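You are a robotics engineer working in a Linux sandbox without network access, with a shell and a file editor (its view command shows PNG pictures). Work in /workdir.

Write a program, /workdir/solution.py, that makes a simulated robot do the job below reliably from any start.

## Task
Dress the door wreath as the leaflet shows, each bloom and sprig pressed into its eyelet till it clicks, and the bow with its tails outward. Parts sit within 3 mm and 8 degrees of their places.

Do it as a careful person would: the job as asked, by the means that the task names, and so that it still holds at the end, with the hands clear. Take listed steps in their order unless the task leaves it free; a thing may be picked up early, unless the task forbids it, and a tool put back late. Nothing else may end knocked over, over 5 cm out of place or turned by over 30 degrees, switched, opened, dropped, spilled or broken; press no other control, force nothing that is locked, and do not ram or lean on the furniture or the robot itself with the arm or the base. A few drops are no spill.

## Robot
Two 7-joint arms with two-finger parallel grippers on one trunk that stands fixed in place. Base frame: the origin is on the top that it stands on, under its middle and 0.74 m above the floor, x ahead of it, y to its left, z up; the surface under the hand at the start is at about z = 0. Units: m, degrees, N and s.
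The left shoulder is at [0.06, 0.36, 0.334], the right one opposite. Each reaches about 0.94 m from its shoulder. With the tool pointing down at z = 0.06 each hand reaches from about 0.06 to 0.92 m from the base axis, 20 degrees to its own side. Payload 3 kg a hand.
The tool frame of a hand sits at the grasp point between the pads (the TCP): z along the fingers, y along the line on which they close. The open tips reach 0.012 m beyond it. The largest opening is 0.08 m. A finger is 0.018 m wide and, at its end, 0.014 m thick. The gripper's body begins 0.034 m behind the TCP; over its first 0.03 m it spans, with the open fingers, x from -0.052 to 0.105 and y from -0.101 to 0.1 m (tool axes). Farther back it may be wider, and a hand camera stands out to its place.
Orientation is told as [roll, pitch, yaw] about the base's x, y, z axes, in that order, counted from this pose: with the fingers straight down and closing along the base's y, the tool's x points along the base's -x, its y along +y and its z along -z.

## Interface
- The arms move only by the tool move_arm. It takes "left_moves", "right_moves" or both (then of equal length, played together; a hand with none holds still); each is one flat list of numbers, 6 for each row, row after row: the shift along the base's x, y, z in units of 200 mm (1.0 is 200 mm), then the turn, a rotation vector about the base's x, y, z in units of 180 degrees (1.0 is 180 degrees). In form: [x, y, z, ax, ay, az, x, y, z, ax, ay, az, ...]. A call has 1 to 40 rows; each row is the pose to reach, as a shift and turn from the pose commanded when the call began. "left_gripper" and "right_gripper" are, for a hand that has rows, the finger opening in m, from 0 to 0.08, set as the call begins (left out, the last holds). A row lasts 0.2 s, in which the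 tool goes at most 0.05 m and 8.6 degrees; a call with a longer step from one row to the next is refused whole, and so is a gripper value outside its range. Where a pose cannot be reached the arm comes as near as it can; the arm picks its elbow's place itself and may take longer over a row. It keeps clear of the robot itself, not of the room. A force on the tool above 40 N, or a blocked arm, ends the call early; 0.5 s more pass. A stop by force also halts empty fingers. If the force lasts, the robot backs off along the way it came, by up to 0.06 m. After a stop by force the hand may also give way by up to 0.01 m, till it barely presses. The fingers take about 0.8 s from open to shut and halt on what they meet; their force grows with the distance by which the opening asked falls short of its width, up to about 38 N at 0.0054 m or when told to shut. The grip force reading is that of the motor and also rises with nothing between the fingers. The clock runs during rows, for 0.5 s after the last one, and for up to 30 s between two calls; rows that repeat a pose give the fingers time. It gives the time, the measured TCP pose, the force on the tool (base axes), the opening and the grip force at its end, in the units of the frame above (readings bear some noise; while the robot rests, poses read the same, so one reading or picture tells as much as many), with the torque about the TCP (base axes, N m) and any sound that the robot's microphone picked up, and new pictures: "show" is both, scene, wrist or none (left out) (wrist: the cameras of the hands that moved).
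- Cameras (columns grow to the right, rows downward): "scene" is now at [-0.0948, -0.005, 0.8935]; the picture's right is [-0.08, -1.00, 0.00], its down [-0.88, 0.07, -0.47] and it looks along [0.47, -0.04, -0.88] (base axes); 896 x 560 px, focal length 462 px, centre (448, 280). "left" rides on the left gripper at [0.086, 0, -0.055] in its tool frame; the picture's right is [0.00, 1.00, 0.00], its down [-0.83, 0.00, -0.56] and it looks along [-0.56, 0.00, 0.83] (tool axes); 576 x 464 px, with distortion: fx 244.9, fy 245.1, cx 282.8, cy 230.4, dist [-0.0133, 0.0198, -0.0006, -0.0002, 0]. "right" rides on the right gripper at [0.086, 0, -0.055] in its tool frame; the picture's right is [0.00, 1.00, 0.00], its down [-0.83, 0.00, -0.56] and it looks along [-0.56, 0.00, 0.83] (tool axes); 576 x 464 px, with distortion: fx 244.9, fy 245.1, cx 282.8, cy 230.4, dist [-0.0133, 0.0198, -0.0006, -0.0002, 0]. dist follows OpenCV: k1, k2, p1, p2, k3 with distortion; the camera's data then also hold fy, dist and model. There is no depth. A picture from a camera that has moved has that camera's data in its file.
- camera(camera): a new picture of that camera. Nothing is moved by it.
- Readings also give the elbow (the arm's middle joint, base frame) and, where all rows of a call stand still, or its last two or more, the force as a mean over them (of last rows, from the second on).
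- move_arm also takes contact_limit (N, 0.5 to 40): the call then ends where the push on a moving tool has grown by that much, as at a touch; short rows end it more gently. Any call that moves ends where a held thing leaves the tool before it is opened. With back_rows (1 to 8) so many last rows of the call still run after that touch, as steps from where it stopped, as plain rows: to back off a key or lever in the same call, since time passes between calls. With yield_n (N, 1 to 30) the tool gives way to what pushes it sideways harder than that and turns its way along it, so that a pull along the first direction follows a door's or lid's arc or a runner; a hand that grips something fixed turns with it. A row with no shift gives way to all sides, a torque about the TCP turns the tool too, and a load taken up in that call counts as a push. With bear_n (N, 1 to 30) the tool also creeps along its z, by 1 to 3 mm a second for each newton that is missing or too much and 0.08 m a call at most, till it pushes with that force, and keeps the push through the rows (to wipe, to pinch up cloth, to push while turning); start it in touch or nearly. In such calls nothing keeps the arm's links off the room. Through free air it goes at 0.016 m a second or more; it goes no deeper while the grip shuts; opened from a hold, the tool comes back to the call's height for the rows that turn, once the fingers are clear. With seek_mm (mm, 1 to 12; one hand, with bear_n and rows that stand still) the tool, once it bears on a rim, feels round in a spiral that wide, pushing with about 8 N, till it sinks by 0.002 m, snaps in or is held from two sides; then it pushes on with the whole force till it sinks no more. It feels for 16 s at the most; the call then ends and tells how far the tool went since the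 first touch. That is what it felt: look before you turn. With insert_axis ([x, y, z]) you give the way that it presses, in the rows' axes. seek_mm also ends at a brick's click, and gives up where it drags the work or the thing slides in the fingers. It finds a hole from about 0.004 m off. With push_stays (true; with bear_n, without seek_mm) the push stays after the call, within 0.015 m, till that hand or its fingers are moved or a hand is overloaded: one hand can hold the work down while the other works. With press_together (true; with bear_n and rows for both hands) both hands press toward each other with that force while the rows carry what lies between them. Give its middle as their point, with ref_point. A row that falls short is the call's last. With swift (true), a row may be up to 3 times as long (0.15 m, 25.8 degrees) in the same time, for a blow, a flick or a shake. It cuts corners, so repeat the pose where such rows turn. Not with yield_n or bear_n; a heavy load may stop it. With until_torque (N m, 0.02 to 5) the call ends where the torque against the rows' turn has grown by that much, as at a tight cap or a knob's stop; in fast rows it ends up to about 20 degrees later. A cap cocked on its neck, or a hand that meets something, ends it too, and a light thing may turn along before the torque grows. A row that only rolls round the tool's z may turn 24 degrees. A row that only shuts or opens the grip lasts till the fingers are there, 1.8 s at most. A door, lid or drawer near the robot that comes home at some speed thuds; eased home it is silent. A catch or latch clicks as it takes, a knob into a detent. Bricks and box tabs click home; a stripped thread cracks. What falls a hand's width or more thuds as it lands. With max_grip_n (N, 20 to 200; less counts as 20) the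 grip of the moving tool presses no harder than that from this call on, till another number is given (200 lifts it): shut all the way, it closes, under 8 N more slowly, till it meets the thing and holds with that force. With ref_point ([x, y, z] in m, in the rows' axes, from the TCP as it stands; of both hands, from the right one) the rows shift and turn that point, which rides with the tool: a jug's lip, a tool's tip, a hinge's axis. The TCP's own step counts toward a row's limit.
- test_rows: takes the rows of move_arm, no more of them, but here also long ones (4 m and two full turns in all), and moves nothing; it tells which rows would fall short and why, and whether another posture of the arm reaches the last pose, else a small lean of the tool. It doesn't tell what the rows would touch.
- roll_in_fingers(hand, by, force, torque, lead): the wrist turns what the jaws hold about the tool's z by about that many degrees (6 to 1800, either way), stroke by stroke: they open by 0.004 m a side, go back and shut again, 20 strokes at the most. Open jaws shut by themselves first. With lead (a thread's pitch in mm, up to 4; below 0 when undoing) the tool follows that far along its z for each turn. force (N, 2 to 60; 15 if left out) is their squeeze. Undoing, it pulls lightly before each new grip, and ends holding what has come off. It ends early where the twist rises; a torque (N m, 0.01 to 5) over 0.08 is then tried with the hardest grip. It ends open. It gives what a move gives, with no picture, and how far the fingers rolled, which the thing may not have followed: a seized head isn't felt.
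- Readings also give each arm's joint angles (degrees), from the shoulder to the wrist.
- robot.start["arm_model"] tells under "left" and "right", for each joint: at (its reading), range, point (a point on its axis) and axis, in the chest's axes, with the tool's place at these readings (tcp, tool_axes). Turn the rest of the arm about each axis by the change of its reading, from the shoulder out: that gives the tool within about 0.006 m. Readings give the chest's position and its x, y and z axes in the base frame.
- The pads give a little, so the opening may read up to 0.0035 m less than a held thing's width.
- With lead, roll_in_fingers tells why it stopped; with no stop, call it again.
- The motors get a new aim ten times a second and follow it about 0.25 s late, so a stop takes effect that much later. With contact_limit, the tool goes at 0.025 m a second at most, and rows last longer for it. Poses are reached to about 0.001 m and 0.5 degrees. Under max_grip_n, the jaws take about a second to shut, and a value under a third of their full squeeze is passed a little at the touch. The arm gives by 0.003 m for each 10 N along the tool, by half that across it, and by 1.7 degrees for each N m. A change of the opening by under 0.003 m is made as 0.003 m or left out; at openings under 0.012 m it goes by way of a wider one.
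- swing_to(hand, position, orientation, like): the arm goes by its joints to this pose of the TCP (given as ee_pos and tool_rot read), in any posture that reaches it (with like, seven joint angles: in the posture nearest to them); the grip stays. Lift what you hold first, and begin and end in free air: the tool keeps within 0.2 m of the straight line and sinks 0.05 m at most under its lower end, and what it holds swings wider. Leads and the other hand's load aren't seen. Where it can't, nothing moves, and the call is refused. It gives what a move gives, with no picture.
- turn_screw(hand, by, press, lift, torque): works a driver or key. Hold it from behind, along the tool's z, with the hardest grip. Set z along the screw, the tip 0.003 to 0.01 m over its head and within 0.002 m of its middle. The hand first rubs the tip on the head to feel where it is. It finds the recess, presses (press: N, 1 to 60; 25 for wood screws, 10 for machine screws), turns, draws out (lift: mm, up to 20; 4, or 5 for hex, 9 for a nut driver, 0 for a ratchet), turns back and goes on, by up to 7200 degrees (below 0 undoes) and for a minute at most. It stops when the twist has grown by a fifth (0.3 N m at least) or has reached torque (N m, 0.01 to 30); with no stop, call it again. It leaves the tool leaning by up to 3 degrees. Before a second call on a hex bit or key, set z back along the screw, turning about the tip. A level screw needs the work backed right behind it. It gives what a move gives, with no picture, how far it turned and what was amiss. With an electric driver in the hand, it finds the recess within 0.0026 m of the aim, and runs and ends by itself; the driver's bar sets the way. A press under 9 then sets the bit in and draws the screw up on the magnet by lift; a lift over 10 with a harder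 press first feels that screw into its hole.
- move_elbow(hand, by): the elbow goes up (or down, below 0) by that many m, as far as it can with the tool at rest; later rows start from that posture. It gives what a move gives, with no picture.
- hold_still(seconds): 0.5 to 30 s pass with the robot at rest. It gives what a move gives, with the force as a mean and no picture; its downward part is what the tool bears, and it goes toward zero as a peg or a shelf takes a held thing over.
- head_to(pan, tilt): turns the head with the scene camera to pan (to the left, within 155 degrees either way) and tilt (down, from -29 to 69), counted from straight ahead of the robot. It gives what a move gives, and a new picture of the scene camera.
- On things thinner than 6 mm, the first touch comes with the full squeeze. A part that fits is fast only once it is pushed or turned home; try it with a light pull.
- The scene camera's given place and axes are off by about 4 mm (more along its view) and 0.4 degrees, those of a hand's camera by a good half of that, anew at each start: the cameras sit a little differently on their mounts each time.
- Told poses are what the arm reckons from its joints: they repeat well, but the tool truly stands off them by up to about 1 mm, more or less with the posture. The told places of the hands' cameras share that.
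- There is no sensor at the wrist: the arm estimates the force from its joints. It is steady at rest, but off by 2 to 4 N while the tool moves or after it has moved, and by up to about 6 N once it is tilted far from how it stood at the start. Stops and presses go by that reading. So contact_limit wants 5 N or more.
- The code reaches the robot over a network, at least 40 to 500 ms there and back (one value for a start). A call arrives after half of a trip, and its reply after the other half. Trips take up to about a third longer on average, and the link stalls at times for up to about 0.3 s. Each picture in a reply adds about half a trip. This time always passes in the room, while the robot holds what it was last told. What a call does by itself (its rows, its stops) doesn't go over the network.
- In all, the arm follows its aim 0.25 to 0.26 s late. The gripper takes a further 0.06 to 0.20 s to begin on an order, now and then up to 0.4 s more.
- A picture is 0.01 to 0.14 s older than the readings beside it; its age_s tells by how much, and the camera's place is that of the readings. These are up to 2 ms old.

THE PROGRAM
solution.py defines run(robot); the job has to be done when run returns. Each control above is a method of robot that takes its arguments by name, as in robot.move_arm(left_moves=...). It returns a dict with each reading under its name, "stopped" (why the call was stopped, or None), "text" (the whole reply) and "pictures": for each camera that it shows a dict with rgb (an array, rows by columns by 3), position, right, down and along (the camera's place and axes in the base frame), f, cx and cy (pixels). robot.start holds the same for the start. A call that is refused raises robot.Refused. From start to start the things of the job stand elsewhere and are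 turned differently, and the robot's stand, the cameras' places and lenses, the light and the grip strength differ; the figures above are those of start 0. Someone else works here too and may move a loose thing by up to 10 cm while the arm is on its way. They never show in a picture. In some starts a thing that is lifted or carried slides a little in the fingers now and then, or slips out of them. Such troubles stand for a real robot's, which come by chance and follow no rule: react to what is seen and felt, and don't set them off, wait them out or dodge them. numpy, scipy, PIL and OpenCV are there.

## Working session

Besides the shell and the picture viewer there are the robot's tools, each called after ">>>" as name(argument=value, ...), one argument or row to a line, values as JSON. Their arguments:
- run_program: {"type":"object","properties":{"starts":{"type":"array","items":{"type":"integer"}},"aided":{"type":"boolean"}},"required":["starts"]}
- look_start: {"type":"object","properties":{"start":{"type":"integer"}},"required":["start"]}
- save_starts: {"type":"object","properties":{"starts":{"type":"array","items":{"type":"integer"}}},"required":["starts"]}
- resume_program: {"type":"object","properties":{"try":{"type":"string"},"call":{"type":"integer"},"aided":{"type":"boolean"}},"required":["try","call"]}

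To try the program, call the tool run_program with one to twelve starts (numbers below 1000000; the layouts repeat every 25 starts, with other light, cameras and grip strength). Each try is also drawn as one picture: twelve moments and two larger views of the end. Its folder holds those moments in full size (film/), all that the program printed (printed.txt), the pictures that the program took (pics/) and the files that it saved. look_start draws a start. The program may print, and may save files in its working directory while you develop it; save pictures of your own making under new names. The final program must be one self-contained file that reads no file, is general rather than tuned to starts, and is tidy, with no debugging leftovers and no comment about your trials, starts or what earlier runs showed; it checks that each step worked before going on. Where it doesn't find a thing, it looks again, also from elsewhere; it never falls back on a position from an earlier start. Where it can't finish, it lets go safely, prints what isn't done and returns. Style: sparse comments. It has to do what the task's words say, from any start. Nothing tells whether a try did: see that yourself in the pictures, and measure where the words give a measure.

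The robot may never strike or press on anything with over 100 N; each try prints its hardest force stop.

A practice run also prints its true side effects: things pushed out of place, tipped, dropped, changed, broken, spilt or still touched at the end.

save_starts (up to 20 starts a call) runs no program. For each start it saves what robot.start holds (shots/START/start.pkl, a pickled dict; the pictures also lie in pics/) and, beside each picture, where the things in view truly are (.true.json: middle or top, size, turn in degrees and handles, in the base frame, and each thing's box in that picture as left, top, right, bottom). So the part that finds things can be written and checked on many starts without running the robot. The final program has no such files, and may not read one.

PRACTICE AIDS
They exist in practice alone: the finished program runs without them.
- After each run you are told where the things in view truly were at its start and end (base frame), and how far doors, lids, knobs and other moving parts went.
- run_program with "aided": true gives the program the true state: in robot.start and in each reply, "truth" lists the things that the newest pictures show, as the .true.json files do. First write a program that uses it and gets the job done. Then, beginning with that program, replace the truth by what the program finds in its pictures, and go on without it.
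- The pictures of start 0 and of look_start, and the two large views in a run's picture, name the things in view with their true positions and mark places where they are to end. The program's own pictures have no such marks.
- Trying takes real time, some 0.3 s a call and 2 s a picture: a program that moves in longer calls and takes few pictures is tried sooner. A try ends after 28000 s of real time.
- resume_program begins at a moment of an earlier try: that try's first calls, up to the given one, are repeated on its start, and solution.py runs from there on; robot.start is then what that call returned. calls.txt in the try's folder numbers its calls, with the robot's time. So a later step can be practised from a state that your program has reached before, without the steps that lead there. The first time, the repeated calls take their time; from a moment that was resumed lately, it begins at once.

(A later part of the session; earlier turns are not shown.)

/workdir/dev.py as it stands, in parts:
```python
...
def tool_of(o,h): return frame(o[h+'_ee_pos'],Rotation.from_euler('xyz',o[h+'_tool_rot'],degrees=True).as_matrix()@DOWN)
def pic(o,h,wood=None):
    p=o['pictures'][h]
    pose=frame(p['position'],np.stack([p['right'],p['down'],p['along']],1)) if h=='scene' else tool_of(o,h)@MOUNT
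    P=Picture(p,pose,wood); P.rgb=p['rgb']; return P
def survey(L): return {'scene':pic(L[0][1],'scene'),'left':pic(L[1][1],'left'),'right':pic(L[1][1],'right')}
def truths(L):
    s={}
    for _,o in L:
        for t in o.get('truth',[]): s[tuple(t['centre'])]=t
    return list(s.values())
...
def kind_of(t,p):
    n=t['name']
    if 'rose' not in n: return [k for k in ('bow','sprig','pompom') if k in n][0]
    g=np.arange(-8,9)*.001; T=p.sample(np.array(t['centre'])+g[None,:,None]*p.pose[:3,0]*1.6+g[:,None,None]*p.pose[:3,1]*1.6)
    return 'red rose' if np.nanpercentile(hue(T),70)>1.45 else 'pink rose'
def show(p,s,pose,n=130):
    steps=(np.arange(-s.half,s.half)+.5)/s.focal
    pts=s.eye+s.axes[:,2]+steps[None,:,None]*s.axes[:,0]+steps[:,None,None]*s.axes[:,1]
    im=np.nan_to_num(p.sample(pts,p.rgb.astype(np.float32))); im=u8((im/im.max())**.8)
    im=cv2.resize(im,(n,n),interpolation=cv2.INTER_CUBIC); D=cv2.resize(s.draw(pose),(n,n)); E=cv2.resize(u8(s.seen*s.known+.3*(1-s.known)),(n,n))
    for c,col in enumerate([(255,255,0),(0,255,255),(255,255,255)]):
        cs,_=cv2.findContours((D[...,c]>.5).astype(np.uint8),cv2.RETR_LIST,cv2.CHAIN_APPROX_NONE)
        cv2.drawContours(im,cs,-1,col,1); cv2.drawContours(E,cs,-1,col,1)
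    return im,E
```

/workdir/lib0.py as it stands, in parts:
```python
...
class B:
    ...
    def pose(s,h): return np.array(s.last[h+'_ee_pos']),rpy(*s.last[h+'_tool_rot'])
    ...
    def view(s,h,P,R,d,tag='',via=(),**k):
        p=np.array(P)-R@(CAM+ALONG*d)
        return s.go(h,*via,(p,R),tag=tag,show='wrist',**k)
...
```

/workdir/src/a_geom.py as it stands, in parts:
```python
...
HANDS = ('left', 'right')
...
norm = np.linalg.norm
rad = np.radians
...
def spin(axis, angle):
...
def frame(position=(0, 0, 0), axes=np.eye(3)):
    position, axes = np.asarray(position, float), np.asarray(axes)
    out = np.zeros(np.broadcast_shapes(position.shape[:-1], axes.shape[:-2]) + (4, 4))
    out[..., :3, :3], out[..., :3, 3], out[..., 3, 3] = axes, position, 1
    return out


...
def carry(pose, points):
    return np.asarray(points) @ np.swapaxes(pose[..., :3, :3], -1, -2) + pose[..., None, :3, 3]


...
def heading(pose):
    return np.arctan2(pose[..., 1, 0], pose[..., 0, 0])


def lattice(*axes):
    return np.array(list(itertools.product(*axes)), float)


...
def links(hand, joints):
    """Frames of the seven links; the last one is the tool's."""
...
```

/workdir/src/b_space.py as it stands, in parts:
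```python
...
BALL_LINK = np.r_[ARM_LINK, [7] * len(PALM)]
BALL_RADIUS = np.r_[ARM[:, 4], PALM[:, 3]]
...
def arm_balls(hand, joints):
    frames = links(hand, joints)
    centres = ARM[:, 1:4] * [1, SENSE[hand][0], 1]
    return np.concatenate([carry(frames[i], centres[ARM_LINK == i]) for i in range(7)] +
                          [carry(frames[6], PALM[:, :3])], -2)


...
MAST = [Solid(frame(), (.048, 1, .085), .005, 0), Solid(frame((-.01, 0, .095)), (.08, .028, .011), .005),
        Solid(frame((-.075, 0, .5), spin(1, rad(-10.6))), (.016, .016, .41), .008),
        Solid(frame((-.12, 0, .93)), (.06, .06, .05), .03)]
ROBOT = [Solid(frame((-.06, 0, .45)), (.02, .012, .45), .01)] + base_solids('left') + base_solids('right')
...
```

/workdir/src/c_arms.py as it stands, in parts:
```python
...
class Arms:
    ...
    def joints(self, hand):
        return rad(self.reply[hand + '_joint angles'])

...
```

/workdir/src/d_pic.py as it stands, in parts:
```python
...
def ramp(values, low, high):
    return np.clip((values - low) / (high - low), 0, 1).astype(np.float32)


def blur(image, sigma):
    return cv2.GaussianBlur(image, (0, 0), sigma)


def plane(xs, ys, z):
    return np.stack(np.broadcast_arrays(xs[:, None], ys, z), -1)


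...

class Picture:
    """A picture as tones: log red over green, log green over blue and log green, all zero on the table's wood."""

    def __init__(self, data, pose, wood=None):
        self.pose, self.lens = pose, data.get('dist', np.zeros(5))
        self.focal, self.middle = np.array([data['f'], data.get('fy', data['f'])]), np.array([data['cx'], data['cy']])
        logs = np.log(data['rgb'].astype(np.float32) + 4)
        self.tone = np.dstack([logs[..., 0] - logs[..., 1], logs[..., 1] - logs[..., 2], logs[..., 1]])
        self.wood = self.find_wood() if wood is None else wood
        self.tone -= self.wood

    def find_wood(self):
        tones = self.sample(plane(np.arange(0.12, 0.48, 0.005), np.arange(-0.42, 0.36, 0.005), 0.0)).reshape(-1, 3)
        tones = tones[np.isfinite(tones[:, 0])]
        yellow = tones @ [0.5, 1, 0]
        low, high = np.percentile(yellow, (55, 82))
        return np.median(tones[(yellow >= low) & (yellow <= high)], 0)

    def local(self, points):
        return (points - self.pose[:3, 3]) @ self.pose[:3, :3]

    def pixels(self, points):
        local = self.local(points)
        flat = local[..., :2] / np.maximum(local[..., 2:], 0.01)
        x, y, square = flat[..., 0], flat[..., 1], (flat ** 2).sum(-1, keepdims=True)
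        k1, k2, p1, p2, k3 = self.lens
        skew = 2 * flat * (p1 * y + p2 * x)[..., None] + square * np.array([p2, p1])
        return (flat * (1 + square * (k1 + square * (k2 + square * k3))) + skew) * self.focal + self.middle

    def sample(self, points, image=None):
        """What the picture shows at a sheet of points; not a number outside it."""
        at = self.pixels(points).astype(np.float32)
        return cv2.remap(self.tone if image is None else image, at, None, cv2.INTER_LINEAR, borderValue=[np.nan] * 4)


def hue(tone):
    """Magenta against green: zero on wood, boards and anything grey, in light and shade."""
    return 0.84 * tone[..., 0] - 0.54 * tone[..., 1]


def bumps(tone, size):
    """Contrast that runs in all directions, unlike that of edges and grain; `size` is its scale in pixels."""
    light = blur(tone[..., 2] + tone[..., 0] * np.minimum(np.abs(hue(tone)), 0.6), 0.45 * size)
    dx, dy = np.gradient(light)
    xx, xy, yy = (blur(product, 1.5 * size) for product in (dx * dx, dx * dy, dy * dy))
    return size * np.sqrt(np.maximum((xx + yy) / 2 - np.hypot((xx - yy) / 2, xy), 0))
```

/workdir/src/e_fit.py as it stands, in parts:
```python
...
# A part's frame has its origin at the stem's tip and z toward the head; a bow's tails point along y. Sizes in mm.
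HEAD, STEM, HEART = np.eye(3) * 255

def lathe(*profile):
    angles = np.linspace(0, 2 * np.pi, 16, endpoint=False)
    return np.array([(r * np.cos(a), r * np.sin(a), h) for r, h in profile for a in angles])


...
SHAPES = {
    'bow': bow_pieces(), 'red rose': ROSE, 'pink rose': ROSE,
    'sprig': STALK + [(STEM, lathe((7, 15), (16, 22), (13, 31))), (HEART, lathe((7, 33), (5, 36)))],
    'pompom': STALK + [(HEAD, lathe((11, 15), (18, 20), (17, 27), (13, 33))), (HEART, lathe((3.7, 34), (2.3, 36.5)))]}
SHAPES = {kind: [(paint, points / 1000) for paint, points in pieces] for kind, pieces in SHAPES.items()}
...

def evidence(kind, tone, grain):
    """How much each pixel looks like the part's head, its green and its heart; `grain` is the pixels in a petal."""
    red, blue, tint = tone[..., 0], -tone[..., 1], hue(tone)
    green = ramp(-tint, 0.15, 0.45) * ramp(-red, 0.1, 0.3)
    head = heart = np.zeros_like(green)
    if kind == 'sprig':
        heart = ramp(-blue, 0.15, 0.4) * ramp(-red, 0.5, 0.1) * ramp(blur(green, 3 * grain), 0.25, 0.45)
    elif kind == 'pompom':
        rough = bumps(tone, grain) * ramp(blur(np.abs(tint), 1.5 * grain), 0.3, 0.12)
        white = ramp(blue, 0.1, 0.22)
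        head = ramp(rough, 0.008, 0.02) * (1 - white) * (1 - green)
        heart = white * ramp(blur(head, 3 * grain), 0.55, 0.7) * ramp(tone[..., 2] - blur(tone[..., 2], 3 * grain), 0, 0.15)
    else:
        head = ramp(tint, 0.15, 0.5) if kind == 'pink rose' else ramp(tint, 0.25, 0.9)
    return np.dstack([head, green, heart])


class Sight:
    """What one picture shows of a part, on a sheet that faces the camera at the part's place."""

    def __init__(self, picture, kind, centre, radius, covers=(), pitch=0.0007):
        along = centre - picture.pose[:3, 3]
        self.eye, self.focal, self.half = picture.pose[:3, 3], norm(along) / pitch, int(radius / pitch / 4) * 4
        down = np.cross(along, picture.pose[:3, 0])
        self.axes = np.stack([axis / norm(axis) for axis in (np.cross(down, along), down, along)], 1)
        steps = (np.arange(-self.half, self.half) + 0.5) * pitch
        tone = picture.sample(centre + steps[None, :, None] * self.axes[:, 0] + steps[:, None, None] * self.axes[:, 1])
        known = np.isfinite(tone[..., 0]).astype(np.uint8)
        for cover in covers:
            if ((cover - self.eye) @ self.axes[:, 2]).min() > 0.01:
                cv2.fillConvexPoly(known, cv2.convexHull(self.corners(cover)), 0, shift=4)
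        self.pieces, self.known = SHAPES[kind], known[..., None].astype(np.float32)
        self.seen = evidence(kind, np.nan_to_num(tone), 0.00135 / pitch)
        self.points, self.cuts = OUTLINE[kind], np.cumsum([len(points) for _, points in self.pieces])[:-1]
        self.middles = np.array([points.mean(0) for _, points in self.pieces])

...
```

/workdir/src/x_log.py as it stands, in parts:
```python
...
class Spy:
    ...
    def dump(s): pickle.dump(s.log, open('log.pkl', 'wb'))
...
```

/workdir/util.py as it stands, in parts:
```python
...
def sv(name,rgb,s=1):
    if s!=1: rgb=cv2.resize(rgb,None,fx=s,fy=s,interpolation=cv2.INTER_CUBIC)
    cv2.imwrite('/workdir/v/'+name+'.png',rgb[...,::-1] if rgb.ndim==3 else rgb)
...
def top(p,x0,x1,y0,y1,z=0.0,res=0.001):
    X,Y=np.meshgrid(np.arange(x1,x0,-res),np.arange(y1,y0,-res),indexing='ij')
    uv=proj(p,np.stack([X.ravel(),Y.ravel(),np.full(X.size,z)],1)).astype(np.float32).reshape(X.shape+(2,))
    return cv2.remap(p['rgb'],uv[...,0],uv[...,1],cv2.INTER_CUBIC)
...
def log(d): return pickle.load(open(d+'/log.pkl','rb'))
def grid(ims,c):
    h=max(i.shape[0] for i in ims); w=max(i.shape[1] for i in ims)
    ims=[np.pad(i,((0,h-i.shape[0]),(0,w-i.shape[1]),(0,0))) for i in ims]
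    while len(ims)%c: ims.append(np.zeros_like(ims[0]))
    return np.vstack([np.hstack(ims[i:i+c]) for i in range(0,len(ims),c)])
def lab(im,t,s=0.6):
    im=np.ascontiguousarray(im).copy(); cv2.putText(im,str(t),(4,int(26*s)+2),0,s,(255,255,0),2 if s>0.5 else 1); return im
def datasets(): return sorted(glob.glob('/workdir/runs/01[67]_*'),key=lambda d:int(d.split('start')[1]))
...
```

View /workdir/v/a.png

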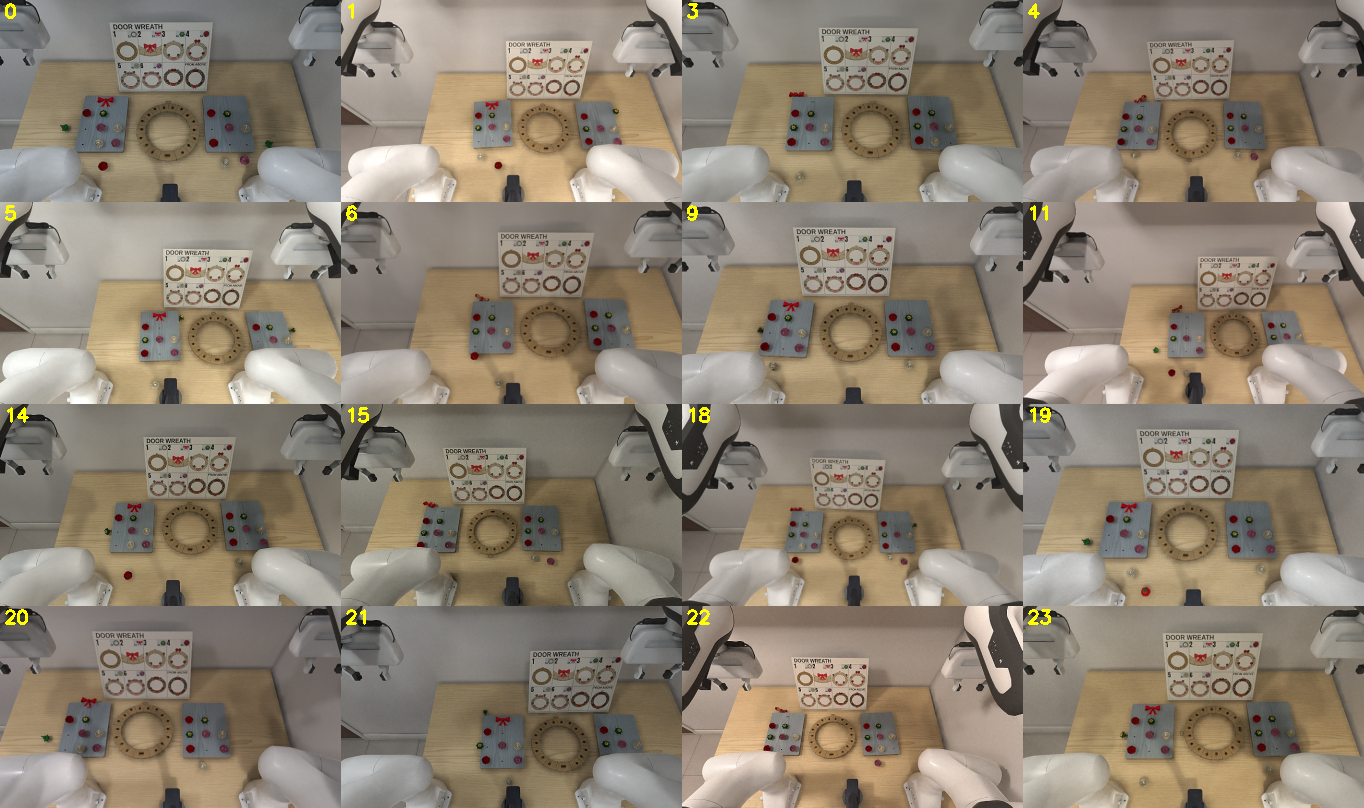

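```bash
cd /workdir && python - <<'EOF'
import re
s=open('src/d_pic.py').read()
a=s.index('class Picture:'); b=s.index('def hue(')
s=s[:a]+'''class Picture:
    """A picture as tones: log red over green, log green over blue and log green, all zero on the table's wood."""

    def __init__(self, data, pose, covers, wood=None):
        self.pose, self.lens = pose, data.get('dist', np.zeros(5))
        self.focal, self.middle = np.array([data['f'], data.get('fy', data['f'])]), np.array([data['cx'], data['cy']])
        logs = np.log(data['rgb'].astype(np.float32) + 4)
        self.tone = np.dstack([logs[..., 0] - logs[..., 1], logs[..., 1] - logs[..., 2], logs[..., 1]])
        self.open = np.ones(logs.shape[:2], np.float32)
        self.cover(covers)
        self.wood = self.find_wood() if wood is None else wood
        self.tone -= self.wood

    def cover(self, bodies):
        """Leaves out what lies behind these convex bodies."""
        for body in bodies:
            if ((body - self.pose[:3, 3]) @ self.pose[:3, 2]).mean() > 0.02:
                cv2.fillConvexPoly(self.open, cv2.convexHull(np.rint(self.pixels(body)).astype(np.int32)), 0)

    def find_wood(self):
        tones, shown = self.sample(plane(np.arange(0.12, 0.48, 0.005), np.arange(-0.42, 0.36, 0.005), 0.0))
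        tones = tones[shown]
        yellow = tones @ [0.5, 1, 0]
        low, high = np.percentile(yellow, (55, 82))
        return np.median(tones[(yellow >= low) & (yellow <= high)], 0)

    def pixels(self, points):
        local = (points - self.pose[:3, 3]) @ self.pose[:3, :3]
        flat = np.clip(local[..., :2] / np.maximum(local[..., 2:], 0.01), -3, 3)
        x, y, square = flat[..., 0], flat[..., 1], (flat ** 2).sum(-1, keepdims=True)
        k1, k2, p1, p2, k3 = self.lens
        skew = 2 * flat * (p1 * y + p2 * x)[..., None] + square * np.array([p2, p1])
        return (flat * (1 + square * (k1 + square * (k2 + square * k3))) + skew) * self.focal + self.middle

    def sample(self, points):
        """The tones at a sheet of points, and which of these are in open view."""
        at = self.pixels(points).astype(np.float32)
        return (cv2.remap(self.tone, at, None, cv2.INTER_LINEAR, borderMode=cv2.BORDER_REPLICATE),
                cv2.remap(self.open, at, None, cv2.INTER_NEAREST) > 0)


'''+s[b:]
s+='''

def greyness(tone):
    return ramp(-tone[..., 1], 0.08, 0.2)


BALL = np.array([p / norm(p) for p in lattice(*[(-1, 0, 1)] * 3) if p.any()]) * 1.08


def corners(solid):
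    half = np.array(solid.half, float)
    if solid.bend is not None:
        half[:2] = half[0] + solid.bend
    return carry(solid.pose, lattice(*[(-1, 1)] * 3) * (half + solid.pad))


def finger_covers(tool, opening):
    pad = lattice((-.0105, .0105), (-.001, .0155), (.0135, -.009))
    shank = np.vstack([lattice((-.0115, .0115), (.003, .018), [-.008]), lattice((-.013, .013), (.0, .032), [-.036])])
    return [carry(tool, (body + [0, opening / 2, 0]) * [1, side, 1]) for body in (pad, shank) for side in (1, -1)]


def robot_covers(joints, openings, camera):
    covers = [corners(solid) for solid in MAST[:3] + ROBOT[1:]]
    for hand in HANDS:
        tool = links(hand, joints[hand])[6]
        own = (BALL_LINK >= 5) * (hand == camera)
        covers += [centre + BALL * radius for centre, radius in zip(arm_balls(hand, joints[hand])[~own], BALL_RADIUS[~own])]
        if hand != camera:
            covers += finger_covers(tool, openings[hand])
    return covers
'''
open('src/d_pic.py','w').write(s)
s=open('src/e_fit.py').read()
s=s.replace("HEAD, STEM, HEART = np.eye(3) * 255","HEAD, STEM, PEARL, BERRIES = np.eye(4, 3) * 255")
s=s.replace("(HEART, lathe((7, 33), (5, 36)))","(BERRIES, lathe((7, 33), (5, 36)))").replace("(HEART, lathe((3.7","(PEARL, lathe((3.7")
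a=s.index('def evidence('); b=s.index('class Sight')
s=s[:a]+'''def greenness(tone):
    return ramp(-hue(tone), 0.15, 0.45) * ramp(-tone[..., 0], 0.1, 0.3)


def evidence(kind, tone, grain):
    """How much each pixel looks like the part's head, its green and its pearl; `grain` is the pixels in a petal."""
    tint, green = hue(tone), greenness(tone)
    head = pearl = np.zeros_like(green)
    if kind == 'pompom':
        rough = bumps(tone, grain) * ramp(blur(np.abs(tint), 1.5 * grain), 0.3, 0.12)
        level = max(np.sort(rough, axis=None)[-int(150 * grain ** 2)], 0.03)
        white = ramp(-tone[..., 1], 0.1, 0.22)
        head = ramp(rough, 0.3 * level, 0.6 * level) * (1 - white) * (1 - green)
        pearl = white * ramp(blur(head, 3 * grain), 0.45, 0.6) * ramp(tone[..., 2] - blur(tone[..., 2], 3 * grain), -0.05, 0.1)
    elif kind != 'sprig':
        head = ramp(tint, 0.15, 0.5) if kind == 'pink rose' else ramp(tint, 0.25, 0.9)
    return np.dstack([head, green, pearl])


'''+s[b:]
a=s.index("        tone = picture.sample(centre"); b=s.index("        self.points, self.cuts")
s=s[:a]+'''        tone, shown = picture.sample(centre + steps[None, :, None] * self.axes[:, 0] + steps[:, None, None] * self.axes[:, 1])
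        known = shown.astype(np.uint8)
        for cover in covers:
            if ((cover - self.eye) @ self.axes[:, 2]).min() > 0.01:
                cv2.fillConvexPoly(known, cv2.convexHull(self.corners(cover)), 0, shift=4)
        self.pieces, self.known = SHAPES[kind], known[..., None].astype(np.float32)
        self.seen = evidence(kind, tone, 0.00135 / pitch)
'''+s[b:]
open('src/e_fit.py','w').write(s)
s=open('dev.py').read()
s=s.replace("P=Picture(p,pose,wood); P.rgb=p['rgb']; return P","""cov=robot_covers({k:rad(o[k+'_joint angles']) for k in HANDS},{k:o[k+'_grip_width'] for k in HANDS},h)
    if h!='scene': cov+=finger_covers(tool_of(o,h),o[h+'_grip_width'])
    P=Picture(p,pose,cov,wood); P.rgb=p['rgb']; return P
def rgbat(p,pts): return cv2.remap(p.rgb,p.pixels(pts).astype(np.float32),None,cv2.INTER_LINEAR)""")
s=s.replace("*p.pose[:3,1]*1.6)\n","*p.pose[:3,1]*1.6)[0]\n").replace("np.nan_to_num(p.sample(pts,p.rgb.astype(np.float32)))","rgbat(p,pts).astype(float)")
open('dev.py','w').write(s)
EOF
cat > src/f_find.py <<'EOF'


# ---------------------------------------------------------------- finding things on the table

RING_TOP, BOARD_TOP, BOARD_HALF = 0.0203, 0.018, np.array([0.14, 0.102])
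CARD = np.array([(0, -.21, .01), (0, .21, .01), (.157, .21, .263), (.157, -.21, .263)])
ORDER = ('bow', 'sprig', 'red rose', 'pompom', 'pink rose')
# The leaflet's pattern, from the bow's slot round either half of the ring; the ring's x points at the slot.
PATTERN = ('sprig', 'red rose', 'pompom', 'pink rose', 'sprig', 'pink rose', 'pompom', 'red rose')
SEAT_KINDS = ['bow'] + [kind for kind in PATTERN for _ in range(2)]
SEATS = np.array([(0.118, 0, RING_TOP)] + [spin(2, side * rad(31 + 19.867 * k)) @ [0.114 if k % 2 else 0.122, 0, RING_TOP]
                                           for k in range(8) for side in (1, -1)])
PITCH = 0.002
XS, YS = np.arange(-0.12, 0.9, PITCH), np.arange(-1.0, 1.0, PITCH)


def placed(spots):
    spots = np.asarray(spots, float)
    return frame(spots * [1, 1, 0], spin(2, spots[..., 2]))


def search(score, *axes):
    """The place (x, y, turn) with the best score, from a grid that is then narrowed."""
    spots, steps = lattice(*axes), np.array([axis[1] - axis[0] if len(axis) > 1 else 0 for axis in axes])
    for _ in range(5):
        scores = np.concatenate([score(placed(spots[i:i + 8000])) for i in range(0, len(spots), 8000)])
        steps = steps / 2
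        best, spots = spots[scores.argmax()], spots[scores.argmax()] + lattice(*[range(-2, 3)] * 3) * steps
    return placed(best), scores.max()


def read(chart, points):
    cells = ((points[..., 1::-1] - [YS[0], XS[0]]) / PITCH).astype(np.float32)
    return cv2.remap(chart, cells, None, cv2.INTER_LINEAR)


def circle(radius, count):
    return spin(2, np.linspace(0, 2 * np.pi, count, endpoint=False)) @ [radius, 0, 0]


def rim(points, count):
    return np.vstack([np.linspace(a, b, count, endpoint=False) for a, b in zip(points, np.roll(points, 1, 0))])


def charts(pictures, height):
    return [picture.sample(plane(XS, YS, height)) for picture in pictures]


def merged(layers):
    """Mean of charts, each with its weights."""
    total = sum(weight for _, weight in layers)
    return np.float32(sum(chart * weight for chart, weight in layers) / np.maximum(total, 0.5))


def find_table(pictures):
    """Lowest and highest x and y of the table's top."""
    wood = merged([((1 - greyness(tone)) * (np.abs(hue(tone)) < 0.15), shown) for tone, shown in charts(pictures, 0.0)])
    solid = cv2.morphologyEx(np.uint8(wood > 0.6), cv2.MORPH_OPEN, np.ones((9, 9)))
    _, labels, stats, _ = cv2.connectedComponentsWithStats(cv2.dilate(solid, np.ones((21, 21))))
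    rows, columns = np.nonzero(solid * (labels == 1 + stats[1:, 4].argmax()))
    return np.percentile(np.c_[XS[rows], YS[columns]], (0.3, 99.7), axis=0)


def find_leaflet(picture, table):
    middle = CARD.mean(0)
    inner, outer = (rim(middle + (CARD - middle) * scale, 10) for scale in ([.96, .975, .96], [1.1, 1.06, 1.1]))

    def paper(poses, points):
        tone, shown = picture.sample(carry(poses, points))
        return greyness(tone) + 2 * np.clip(tone[..., 2], -0.6, 0.6), shown

    def score(poses):
        (inside, a), (outside, b) = paper(poses, inner), paper(poses, outer)
        return (np.clip(inside - outside, -0.6, 0.6) * a * b).mean(1)

    return search(score, np.arange(table[1, 0] - 0.34, table[1, 0] - 0.08, 0.007), np.arange(*table[:, 1], 0.007),
                  rad(np.arange(-9, 10, 3)))[0]


def find_boards(pictures, table):
    grey = merged([(greyness(tone) - 0.5, shown) for tone, shown in charts(pictures, BOARD_TOP)])
    square = np.array([(1, 1, 0), (1, -1, 0), (-1, -1, 0), (-1, 1, 0)])
    inner, outer = (rim(square * np.r_[BOARD_HALF + margin, 0], 6) for margin in (-0.007, 0.007))
    grey, boards = blur(grey, 2.5), []

    def score(poses):
        taken = sum(norm(poses[:, :3, 3] - board[:3, 3], axis=1) < 0.2 for board in boards)
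        return (read(grey, carry(poses, inner)) - read(grey, carry(poses, outer))).mean(1) - taken

    for _ in range(2):
        board, fit = search(score, np.arange(0.1, table[1, 0] - 0.1, 0.01), np.arange(*table[:, 1], 0.01),
                            rad(np.arange(-90, 90, 6)))
        if fit > 0.25:
            boards.append(board)
    return boards


def find_ring(pictures, filled, near=None):
    """The ring's pose and how clearly it showed: first its dark band, then its holes and the parts on it."""
    layers = charts(pictures, RING_TOP)
    light = merged([(np.clip(tone[..., 2], -0.6, 0.2) * (1 - greyness(tone)), shown) for tone, shown in layers])
    band = [circle(radius, 24) for radius in (0.08, 0.1, 0.132, 0.152)]

    def round_score(poses):
        inner, low, high, outer = (read(light, carry(poses, points)) for points in band)
        return (np.clip(inner - low, -0.3, 0.3) + np.clip(outer - high, -0.3, 0.3)).mean(1)

    if near is None:
        near = search(round_score, np.arange(0.1, 0.7, 0.006), np.arange(-0.6, 0.6, 0.006), [0])[0]
        turns = rad(np.arange(0, 360, 2.0))
    else:
        turns = heading(near) + rad(np.arange(-8, 9, 2.0))
    free = np.array([i not in filled for i in range(len(SEATS))])
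    fits = []
    for tone, shown in layers:
        spots = np.clip(np.abs(blur(tone[..., 2], 4.5) - blur(tone[..., 2], 1.6)), 0, 0.3) * shown
        spots = np.float32(spots - blur(spots, 6))

        def hole_score(poses):
            return read(spots, carry(poses, SEATS[free])).mean(1)

        fits.append(search(hole_score, *(near[:2, 3, None] + np.arange(-0.016, 0.017, 0.004)), turns))
    return max(fits, key=lambda fit: fit[1])


def find_parts(pictures, table):
    """Kind, centre and strength of everything that looks like a part, the strongest first."""
    disc = cv2.getStructuringElement(cv2.MORPH_ELLIPSE, (15, 15)).astype(np.float32)
    layers = {'warm': [], 'red': [], 'sprig': [], 'pompom': []}
    for tone, shown in charts(pictures, 0.026):
        def mean(chart):
            return cv2.filter2D(np.float32(chart * shown), -1, disc / disc.sum())

        tint, weight = hue(tone), ramp(mean(1), 0.4, 0.9)
        rough = np.minimum(bumps(tone, 1.0), 0.06) / 0.06 * (1 - greyness(tone)) * ramp(blur(np.abs(tint), 3), 0.16, 0.08)
        for name, chart in zip(layers, (ramp(tint, 0.2, 0.5), ramp(tone[..., 0] + tone[..., 1], 0.4, 0.9), greenness(tone), rough)):
            layers[name].append((mean(chart) / np.maximum(mean(1), 0.4), weight))
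    maps = {name: merged(layer) for name, layer in layers.items()}
    cells = plane(XS, YS, 0.026)
    inside = ((cells[..., :2] > table[0] - 0.02) & (cells[..., :2] < table[1] + 0.02)).all(-1)
    found = []
    for name in ('warm', 'sprig', 'pompom'):
        chart = blur(maps[name], 2.5) * inside
        for i, j in np.argwhere((chart == cv2.dilate(chart, np.ones((15, 15)))) & (chart > 0.12)):
            kind = name if name != 'warm' else 'red rose' if maps['red'][i, j] > 0.4 * maps[name][i, j] else 'pink rose'
            found.append((kind, cells[i, j], chart[i, j], maps['red'][i, j] / (maps['warm'][i, j] + .01)))
    return sorted(found, key=lambda find: -find[2])
EOF
cat > t.py <<'EOF'
from dev import *
import time
ims=[]
for d in datasets():
    L=log(d);S=survey(L);P=list(S.values());t0=time.time()
    tb=find_table(P);lf=find_leaflet(P[0],tb)
    for p in P: p.cover([carry(lf,(CARD-CARD.mean(0))*1.03+CARD.mean(0))])
    B=find_boards(P,tb);ring,fit=find_ring(P,[]);F=find_parts(P,tb);t1=time.time()-t0
    T=truths(L);r=[t for t in T if 'ring' in t['name']][0]
    rc=ring[:2,3]-0.0095*ring[:2,0]
    print(d.split('start')[1],'%.1fs'%t1,np.round(tb[1,0]-r['centre'][0],3),np.round(tb[:,1]-r['centre'][1],3),'leaf',np.round(lf[:2,3]-r['centre'][:2],3),'ring',np.round((rc-r['centre'][:2])*1e3),round((np.degrees(heading(ring))+90-r['yaw']+180)%360-180,1),'%.3f'%fit,len(B))
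    F=[f for f in F if not (f[0]=='pompom' and abs(norm(f[1][:2]-ring[:2,3])-.116)<.04)]
    print('    ',' | '.join(k[:4]+' '+' '.join('%.2f'%f[2]+('(%.1f)'%f[3] if 'rose' in k else '') for f in F if f[0]==k)[:80] for k in ORDER[1:]))
    im=P[0].rgb.copy()
    def poly(pts,c): cv2.polylines(im,[np.int32(P[0].pixels(pts))],True,c,1)
    poly(carry(lf,CARD),(255,0,0)); poly(np.array([(tb[0,0],tb[0,1],0),(tb[0,0],tb[1,1],0),(tb[1,0],tb[1,1],0),(tb[1,0],tb[0,1],0)]),(0,0,255))
    for b in B: poly(carry(b,np.array([(1,1,1),(1,-1,1),(-1,-1,1),(-1,1,1)])*np.r_[BOARD_HALF,.018]),(0,255,255))
    for f in F: poly(f[1]+circle(.024,12),dict(zip(ORDER,[0,(0,255,0),(255,0,0),(255,255,0),(255,0,255)]))[f[0]])
    ims.append(lab(cv2.resize(im[60:450,130:810],None,fx=.5,fy=.5,interpolation=cv2.INTER_AREA),d.split('start')[1]))
sv('a',grid(ims,4))
EOF
python t.py
```

```text
0 2.3s 0.397 [-0.639  0.667] leaf [0.211 0.031] ring [ 1. -8.] 0.2 0.207 2
     spri 0.74 0.70 0.55 0.52 | red  0.87(0.7) 0.85(0.9) 0.84(0.9) 0.84(0.9) 0.81(1.0) | pomp 0.71 0.62 0.60 0.55 0.30 0.29 0.29 0.26 0.25 0.24 0.23 0.23 0.23 0.23 0.23 0.23  | pink 0.82(0.0) 0.81(0.0) 0.77(0.0) 0.75(0.0)
1 2.2s 0.381 [-0.668  0.638] leaf [ 0.192 -0.016] ring [ 6. -3.] -0.5 0.215 2
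     spri 0.52 0.50 0.49 0.44 | red  0.92(1.0) 0.91(1.0) 0.90(0.7) 0.86(1.0) 0.85(0.9) | pomp 0.72 0.59 0.47 0.46 0.25 0.23 0.23 0.23 0.21 0.21 0.20 0.20 0.20 0.19 0.19 0.19  | pink 0.92(0.0) 0.89(0.0) 0.80(0.0) 0.79(0.0)
3 2.1s 0.4 [-0.652  0.658] leaf [0.203 0.025] ring [9. 3.] 0.0 0.210 2
     spri 0.50 0.49 0.48 0.48 | red  0.84(0.9) 0.84(0.9) 0.83(0.9) 0.76(0.9) 0.73(0.9) | pomp 0.78 0.62 0.60 0.56 0.32 0.30 0.29 0.29 0.29 0.27 0.26 0.26 0.25 0.25 0.25 0.25  | pink 0.90(0.0) 0.84(-0.0) 0.69(-0.0) 0.68(-0.0)
4 2.2s 0.424 [-0.666  0.642] leaf [ 0.234 -0.007] ring [ 8. -6.] -0.2 0.220 2
     spri 0.47 0.46 0.45 0.45 | red  0.87(0.9) 0.87(0.9) 0.86(0.9) 0.85(0.9) 0.60(0.7) | pomp 0.75 0.62 0.46 0.45 0.26 0.26 0.25 0.24 0.23 0.22 0.21 0.20 0.20 0.19 0.19 0.18  | pink 0.84(0.0) 0.80(0.0) 0.77(-0.0) 0.77(-0.0)
5 2.1s 0.375 [-0.638  0.654] leaf [0.18  0.066] ring [5. 4.] 0.0 0.213 2
     spri 0.52 0.49 0.37 0.35 | red  0.92(1.0) 0.90(1.0) 0.88(0.7) 0.83(0.9) 0.83(0.9) | pomp 0.76 0.56 0.53 0.46 0.27 0.27 0.25 0.23 0.22 0.22 0.21 0.20 0.19 0.19 0.18 0.18  | pink 0.89(-0.0) 0.86(-0.0) 0.81(0.0) 0.79(0.0)
6 2.1s 0.376 [-0.652  0.648] leaf [0.187 0.028] ring [ 4. -2.] 0.2 0.217 2
     spri 0.52 0.49 0.45 0.44 | red  0.91(1.0) 0.89(0.9) 0.88(1.0) 0.86(0.9) 0.50(0.7) | pomp 0.75 0.47 0.42 0.41 0.24 0.22 0.22 0.21 0.21 0.20 0.20 0.20 0.20 0.20 0.19 0.19  | pink 0.87(-0.0) 0.85(0.0) 0.80(-0.0) 0.80(0.0)
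9 2.2s 0.372 [-0.635  0.661] leaf [0.177 0.031] ring [ 4. -4.] -0.2 0.218 2
     spri 0.51 0.49 0.47 0.33 | red  0.89(0.9) 0.88(0.9) 0.87(0.7) 0.84(0.9) 0.84(0.9) | pomp 0.69 0.65 0.58 0.51 0.27 0.27 0.27 0.26 0.25 0.25 0.24 0.24 0.23 0.22 0.22 0.22  | pink 0.89(-0.0) 0.86(0.0) 0.83(0.0) 0.81(-0.0)
11 2.2s 0.42 [-0.651  0.651] leaf [0.175 0.   ] ring [11. -5.] 0.1 0.219 2
     spri 0.62 0.49 0.47 0.47 | red  0.92(1.0) 0.84(0.9) 0.82(0.8) 0.82(1.0) 0.54(0.8) | pomp 0.86 0.85 0.43 0.40 0.25 0.24 0.24 0.22 0.21 0.20 0.20 0.20 0.20 0.19 0.18 0.17  | pink 0.89(-0.0) 0.79(0.0) 0.77(-0.0) 0.76(0.0)
14 2.3s 0.381 [-0.647  0.663] leaf [0.193 0.009] ring [ 1. -6.] 0.0 0.218 2
     spri 0.51 0.49 0.48 0.44 | red  0.85(1.0) 0.85(0.7) 0.81(0.9) 0.78(0.9) 0.77(0.9) | pomp 0.84 0.59 0.52 0.48 0.39 0.35 0.30 0.27 0.26 0.24 0.24 0.24 0.24 0.24 0.23 0.23  | pink 0.77(0.0) 0.75(0.0) 0.73(0.0) 0.73(0.0)
15 2.1s 0.394 [-0.642  0.666] leaf [0.207 0.037] ring [ 3. -1.] -0.5 0.223 2
     spri 0.56 0.54 0.53 0.53 | red  0.89(1.0) 0.87(0.9) 0.87(0.9) 0.87(0.9) 0.86(0.9) | pomp 0.71 0.67 0.57 0.53 0.41 0.38 0.35 0.34 0.34 0.34 0.34 0.33 0.32 0.30 0.28 0.28  | pink 0.86(0.0) 0.83(0.0) 0.83(-0.0) 0.83(0.0)
18 2.2s 0.394 [-0.655  0.643] leaf [0.191 0.018] ring [-1. -2.] -0.4 0.228 2
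     spri 0.50 0.48 0.47 0.30 | red  0.92(1.0) 0.89(1.0) 0.88(0.9) 0.86(0.9) 0.81(0.9) 0.80(0.9) | pomp 0.59 0.49 0.41 0.34 0.31 0.26 0.25 0.25 0.24 0.22 0.22 0.21 0.21 0.21 0.21 0.21  | pink 0.85(-0.0) 0.83(0.0) 0.83(-0.0) 0.80(0.0)
19 2.0s 0.362 [-0.654  0.648] leaf [0.168 0.004] ring [-4. -3.] 0.2 0.233 2
     spri 0.67 0.45 0.45 0.44 | red  0.90(0.7) 0.87(0.9) 0.86(0.9) 0.86(0.9) 0.62(0.9) | pomp 0.61 0.50 0.48 0.48 0.26 0.24 0.23 0.22 0.22 0.20 0.20 0.19 0.18 0.18 0.18 0.18  | pink 0.89(0.0) 0.83(-0.0) 0.81(-0.0) 0.80(-0.0)
20 2.0s 0.361 [-0.661  0.647] leaf [ 0.177 -0.005] ring [-4. -2.] -0.4 0.227 2
     spri 0.69 0.51 0.50 0.48 | red  0.91(1.0) 0.89(0.8) 0.88(0.9) 0.87(0.9) 0.57(0.9) | pomp 0.59 0.58 0.53 0.46 0.27 0.27 0.24 0.24 0.23 0.22 0.22 0.22 0.22 0.21 0.19 0.19  | pink 0.87(0.0) 0.84(-0.0) 0.83(-0.0) 0.83(-0.0)
21 1.9s 0.374 [-0.658  0.65 ] leaf [ 0.173 -0.059] ring [ 1. -3.] 0.7 0.201 2
     spri 0.57 0.54 0.52 0.33 | red  0.93(1.0) 0.92(1.0) 0.91(0.9) 0.90(1.0) 0.87(0.8) | pomp 0.80 0.75 0.64 0.62 0.30 0.27 0.26 0.25 0.25 0.24 0.23 0.23 0.23 0.23 0.22 0.22  | pink 0.91(0.0) 0.90(-0.0) 0.88(0.0) 0.87(-0.0)
22 2.0s 0.372 [-0.647  0.653] leaf [0.179 0.007] ring [-0. -3.] -0.8 0.230 2
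     spri 0.53 0.50 0.49 0.45 | red  0.86(0.9) 0.86(1.0) 0.85(0.9) 0.85(0.9) 0.48(0.7) | pomp 0.58 0.50 0.48 0.46 0.35 0.32 0.30 0.30 0.29 0.26 0.26 0.25 0.25 0.24 0.23 0.23  | pink 0.82(0.0) 0.82(0.0) 0.80(0.0) 0.78(-0.0)
23 2.0s 0.368 [-0.647  0.653] leaf [0.173 0.006] ring [2. 1.] 0.4 0.215 2
     spri 0.53 0.53 0.52 0.37 | red  0.92(1.0) 0.90(0.8) 0.87(0.9) 0.87(1.0) 0.87(0.9) | pomp 0.82 0.80 0.66 0.60 0.40 0.36 0.32 0.29 0.26 0.26 0.25 0.25 0.24 0.23 0.23 0.23  | pink 0.93(-0.0) 0.92(0.0) 0.81(-0.0) 0.80(-0.0)
```

View /workdir/v/a.png

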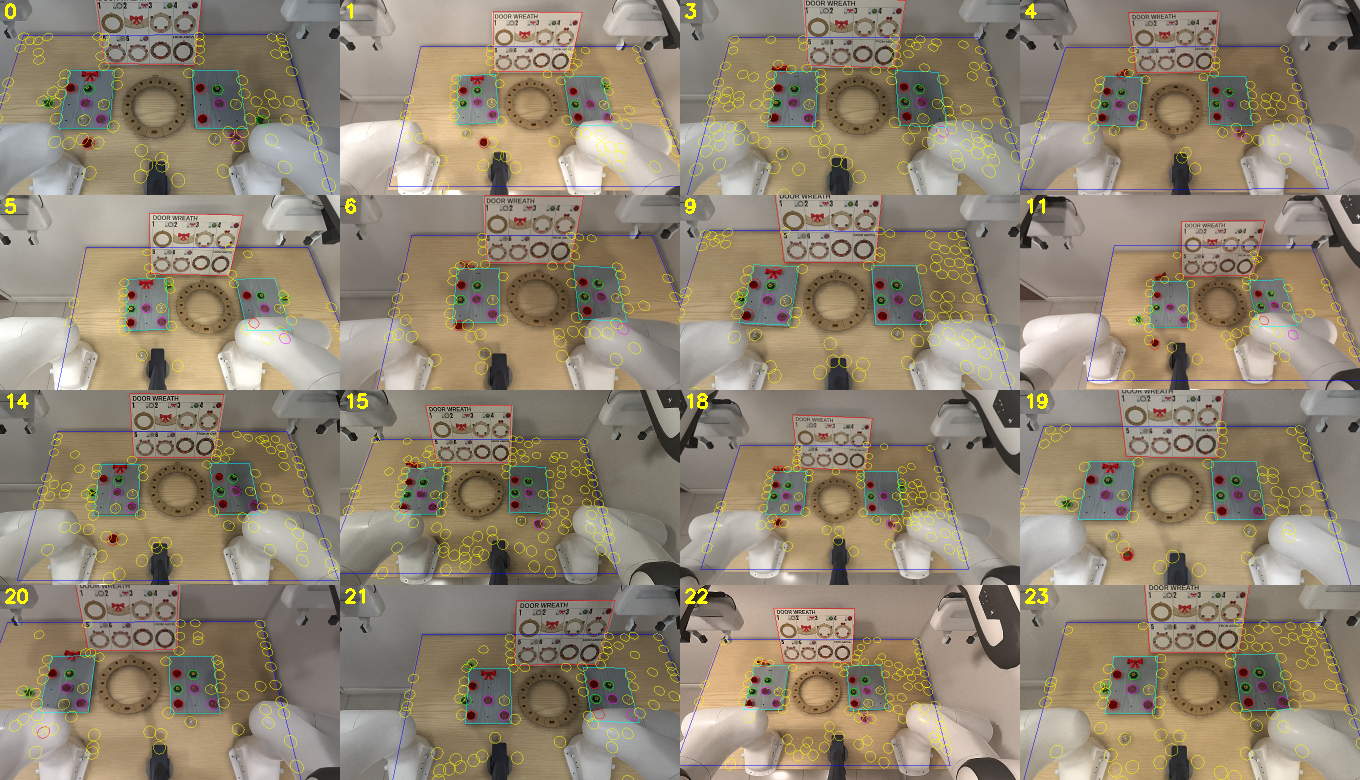

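```bash
cd /workdir && cat > t.py <<'EOF'
from dev import *
D=[]
for d in datasets():
    L=log(d);S=survey(L);P=list(S.values())
    tb=find_table(P);lf=find_leaflet(P[0],tb)
    for p in P: p.cover([carry(lf,(CARD-CARD.mean(0))*1.06+CARD.mean(0))])
    B=find_boards(P,tb);ring,fit=find_ring(P,[]);F=find_parts(P,tb)
    T=truths(L)
    pom=[f[1] for f in F if f[0]=='pompom' and abs(norm(f[1][:2]-ring[:2,3])-.116)>.04][:4]
    tp=[np.array(t['centre']) for t in T if 'pompom' in t['name']]
    print(d[-2:],[round(min(norm((p-q)[:2]) for p in pom)*1e3) for q in tp],end=';')
    D.append((d,P,tb,ring,B,[f for f in F if f[0]!='pompom'],pom))
pickle.dump([(d,tb,ring,B,F,pom) for d,P,tb,ring,B,F,pom in D],open('surv.pkl','wb'))
disc = cv2.getStructuringElement(cv2.MORPH_ELLIPSE, (15, 15)).astype(np.float32);disc/=disc.sum()
cells = plane(XS, YS, 0.026)
def ev(fn):
    out=[]
    for d,P,tb,ring,B,F,pom in D:
        lay=[]
        for tone,shown in charts(P,.026):
            mean=lambda c:cv2.filter2D(np.float32(c*shown),-1,disc)
            lay.append((mean(fn(tone))/np.maximum(mean(1),.4),ramp(mean(1),.4,.9)))
        c=blur(merged(lay),2.5)*((cells[..., :2] > tb[0] - 0.02) & (cells[..., :2] < tb[1] + 0.02)).all(-1)
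        c[abs(norm(cells[...,:2]-ring[:2,3],axis=-1)-.116)<.04]=0
        for f in F: c[norm(cells[...,:2]-f[1][:2],axis=-1)<.036]=0
        tr=[]
        for p in pom: m=norm(cells[...,:2]-p[:2],axis=-1); tr.append(c[m<.01].max()); c[m<.04]=0
        out.append((min(tr),c.max()))
    o=np.array(out);print('min true %.2f max false %.2f worst ratio %.2f mean ratio %.2f'%(o[:,0].min(),o[:,1].max(),(o[:,0]/o[:,1]).min(),(o[:,0]/o[:,1]).mean()))
print()
for size in (1.0,1.4,1.9):
  for lo,hi in ((0,.06),(.015,.05),(.025,.07)):
    print(size,lo,hi,end=' ');ev(lambda t:ramp(bumps(t,size),lo,hi)*(1-greyness(t))*ramp(np.abs(blur(hue(t),3)),.2,.1))
EOF
python t.py
```

```text
t0 [4, 4, 3, 8];t1 [6, 4, 2, 3];t3 [4, 6, 4, 4];t4 [7, 4, 2, 2];t5 [4, 4, 5, 7];t6 [4, 1, 1, 1];t9 [5, 6, 3, 4];11 [4, 18, 2, 2];14 [11, 3, 4, 4];15 [5, 8, 4, 9];18 [4, 4, 3, 4];19 [4, 5, 4, 2];20 [2, 1, 3, 2];21 [8, 4, 4, 3];22 [2, 7, 4, 15];23 [2, 2, 1, 3];
1.0 0 0.06 min true 0.34 max false 0.52 worst ratio 1.04 mean ratio 1.34
1.0 0.015 0.05 min true 0.24 max false 0.45 worst ratio 1.23 mean ratio 1.99
1.0 0.025 0.07 min true 0.08 max false 0.24 worst ratio 1.16 mean ratio 2.41
1.4 0 0.06 min true 0.45 max false 0.65 worst ratio 0.91 mean ratio 1.14
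1.4 0.015 0.05 min true 0.42 max false 0.64 worst ratio 0.91 mean ratio 1.37
1.4 0.025 0.07 min true 0.18 max false 0.36 worst ratio 0.99 mean ratio 1.70
1.9 0 0.06 min true 0.52 max false 0.77 worst ratio 0.76 mean ratio 0.95
1.9 0.015 0.05 min true 0.51 max false 0.80 worst ratio 0.77 mean ratio 1.01
1.9 0.025 0.07 min true 0.32 max false 0.61 worst ratio 0.68 mean ratio 1.08
```

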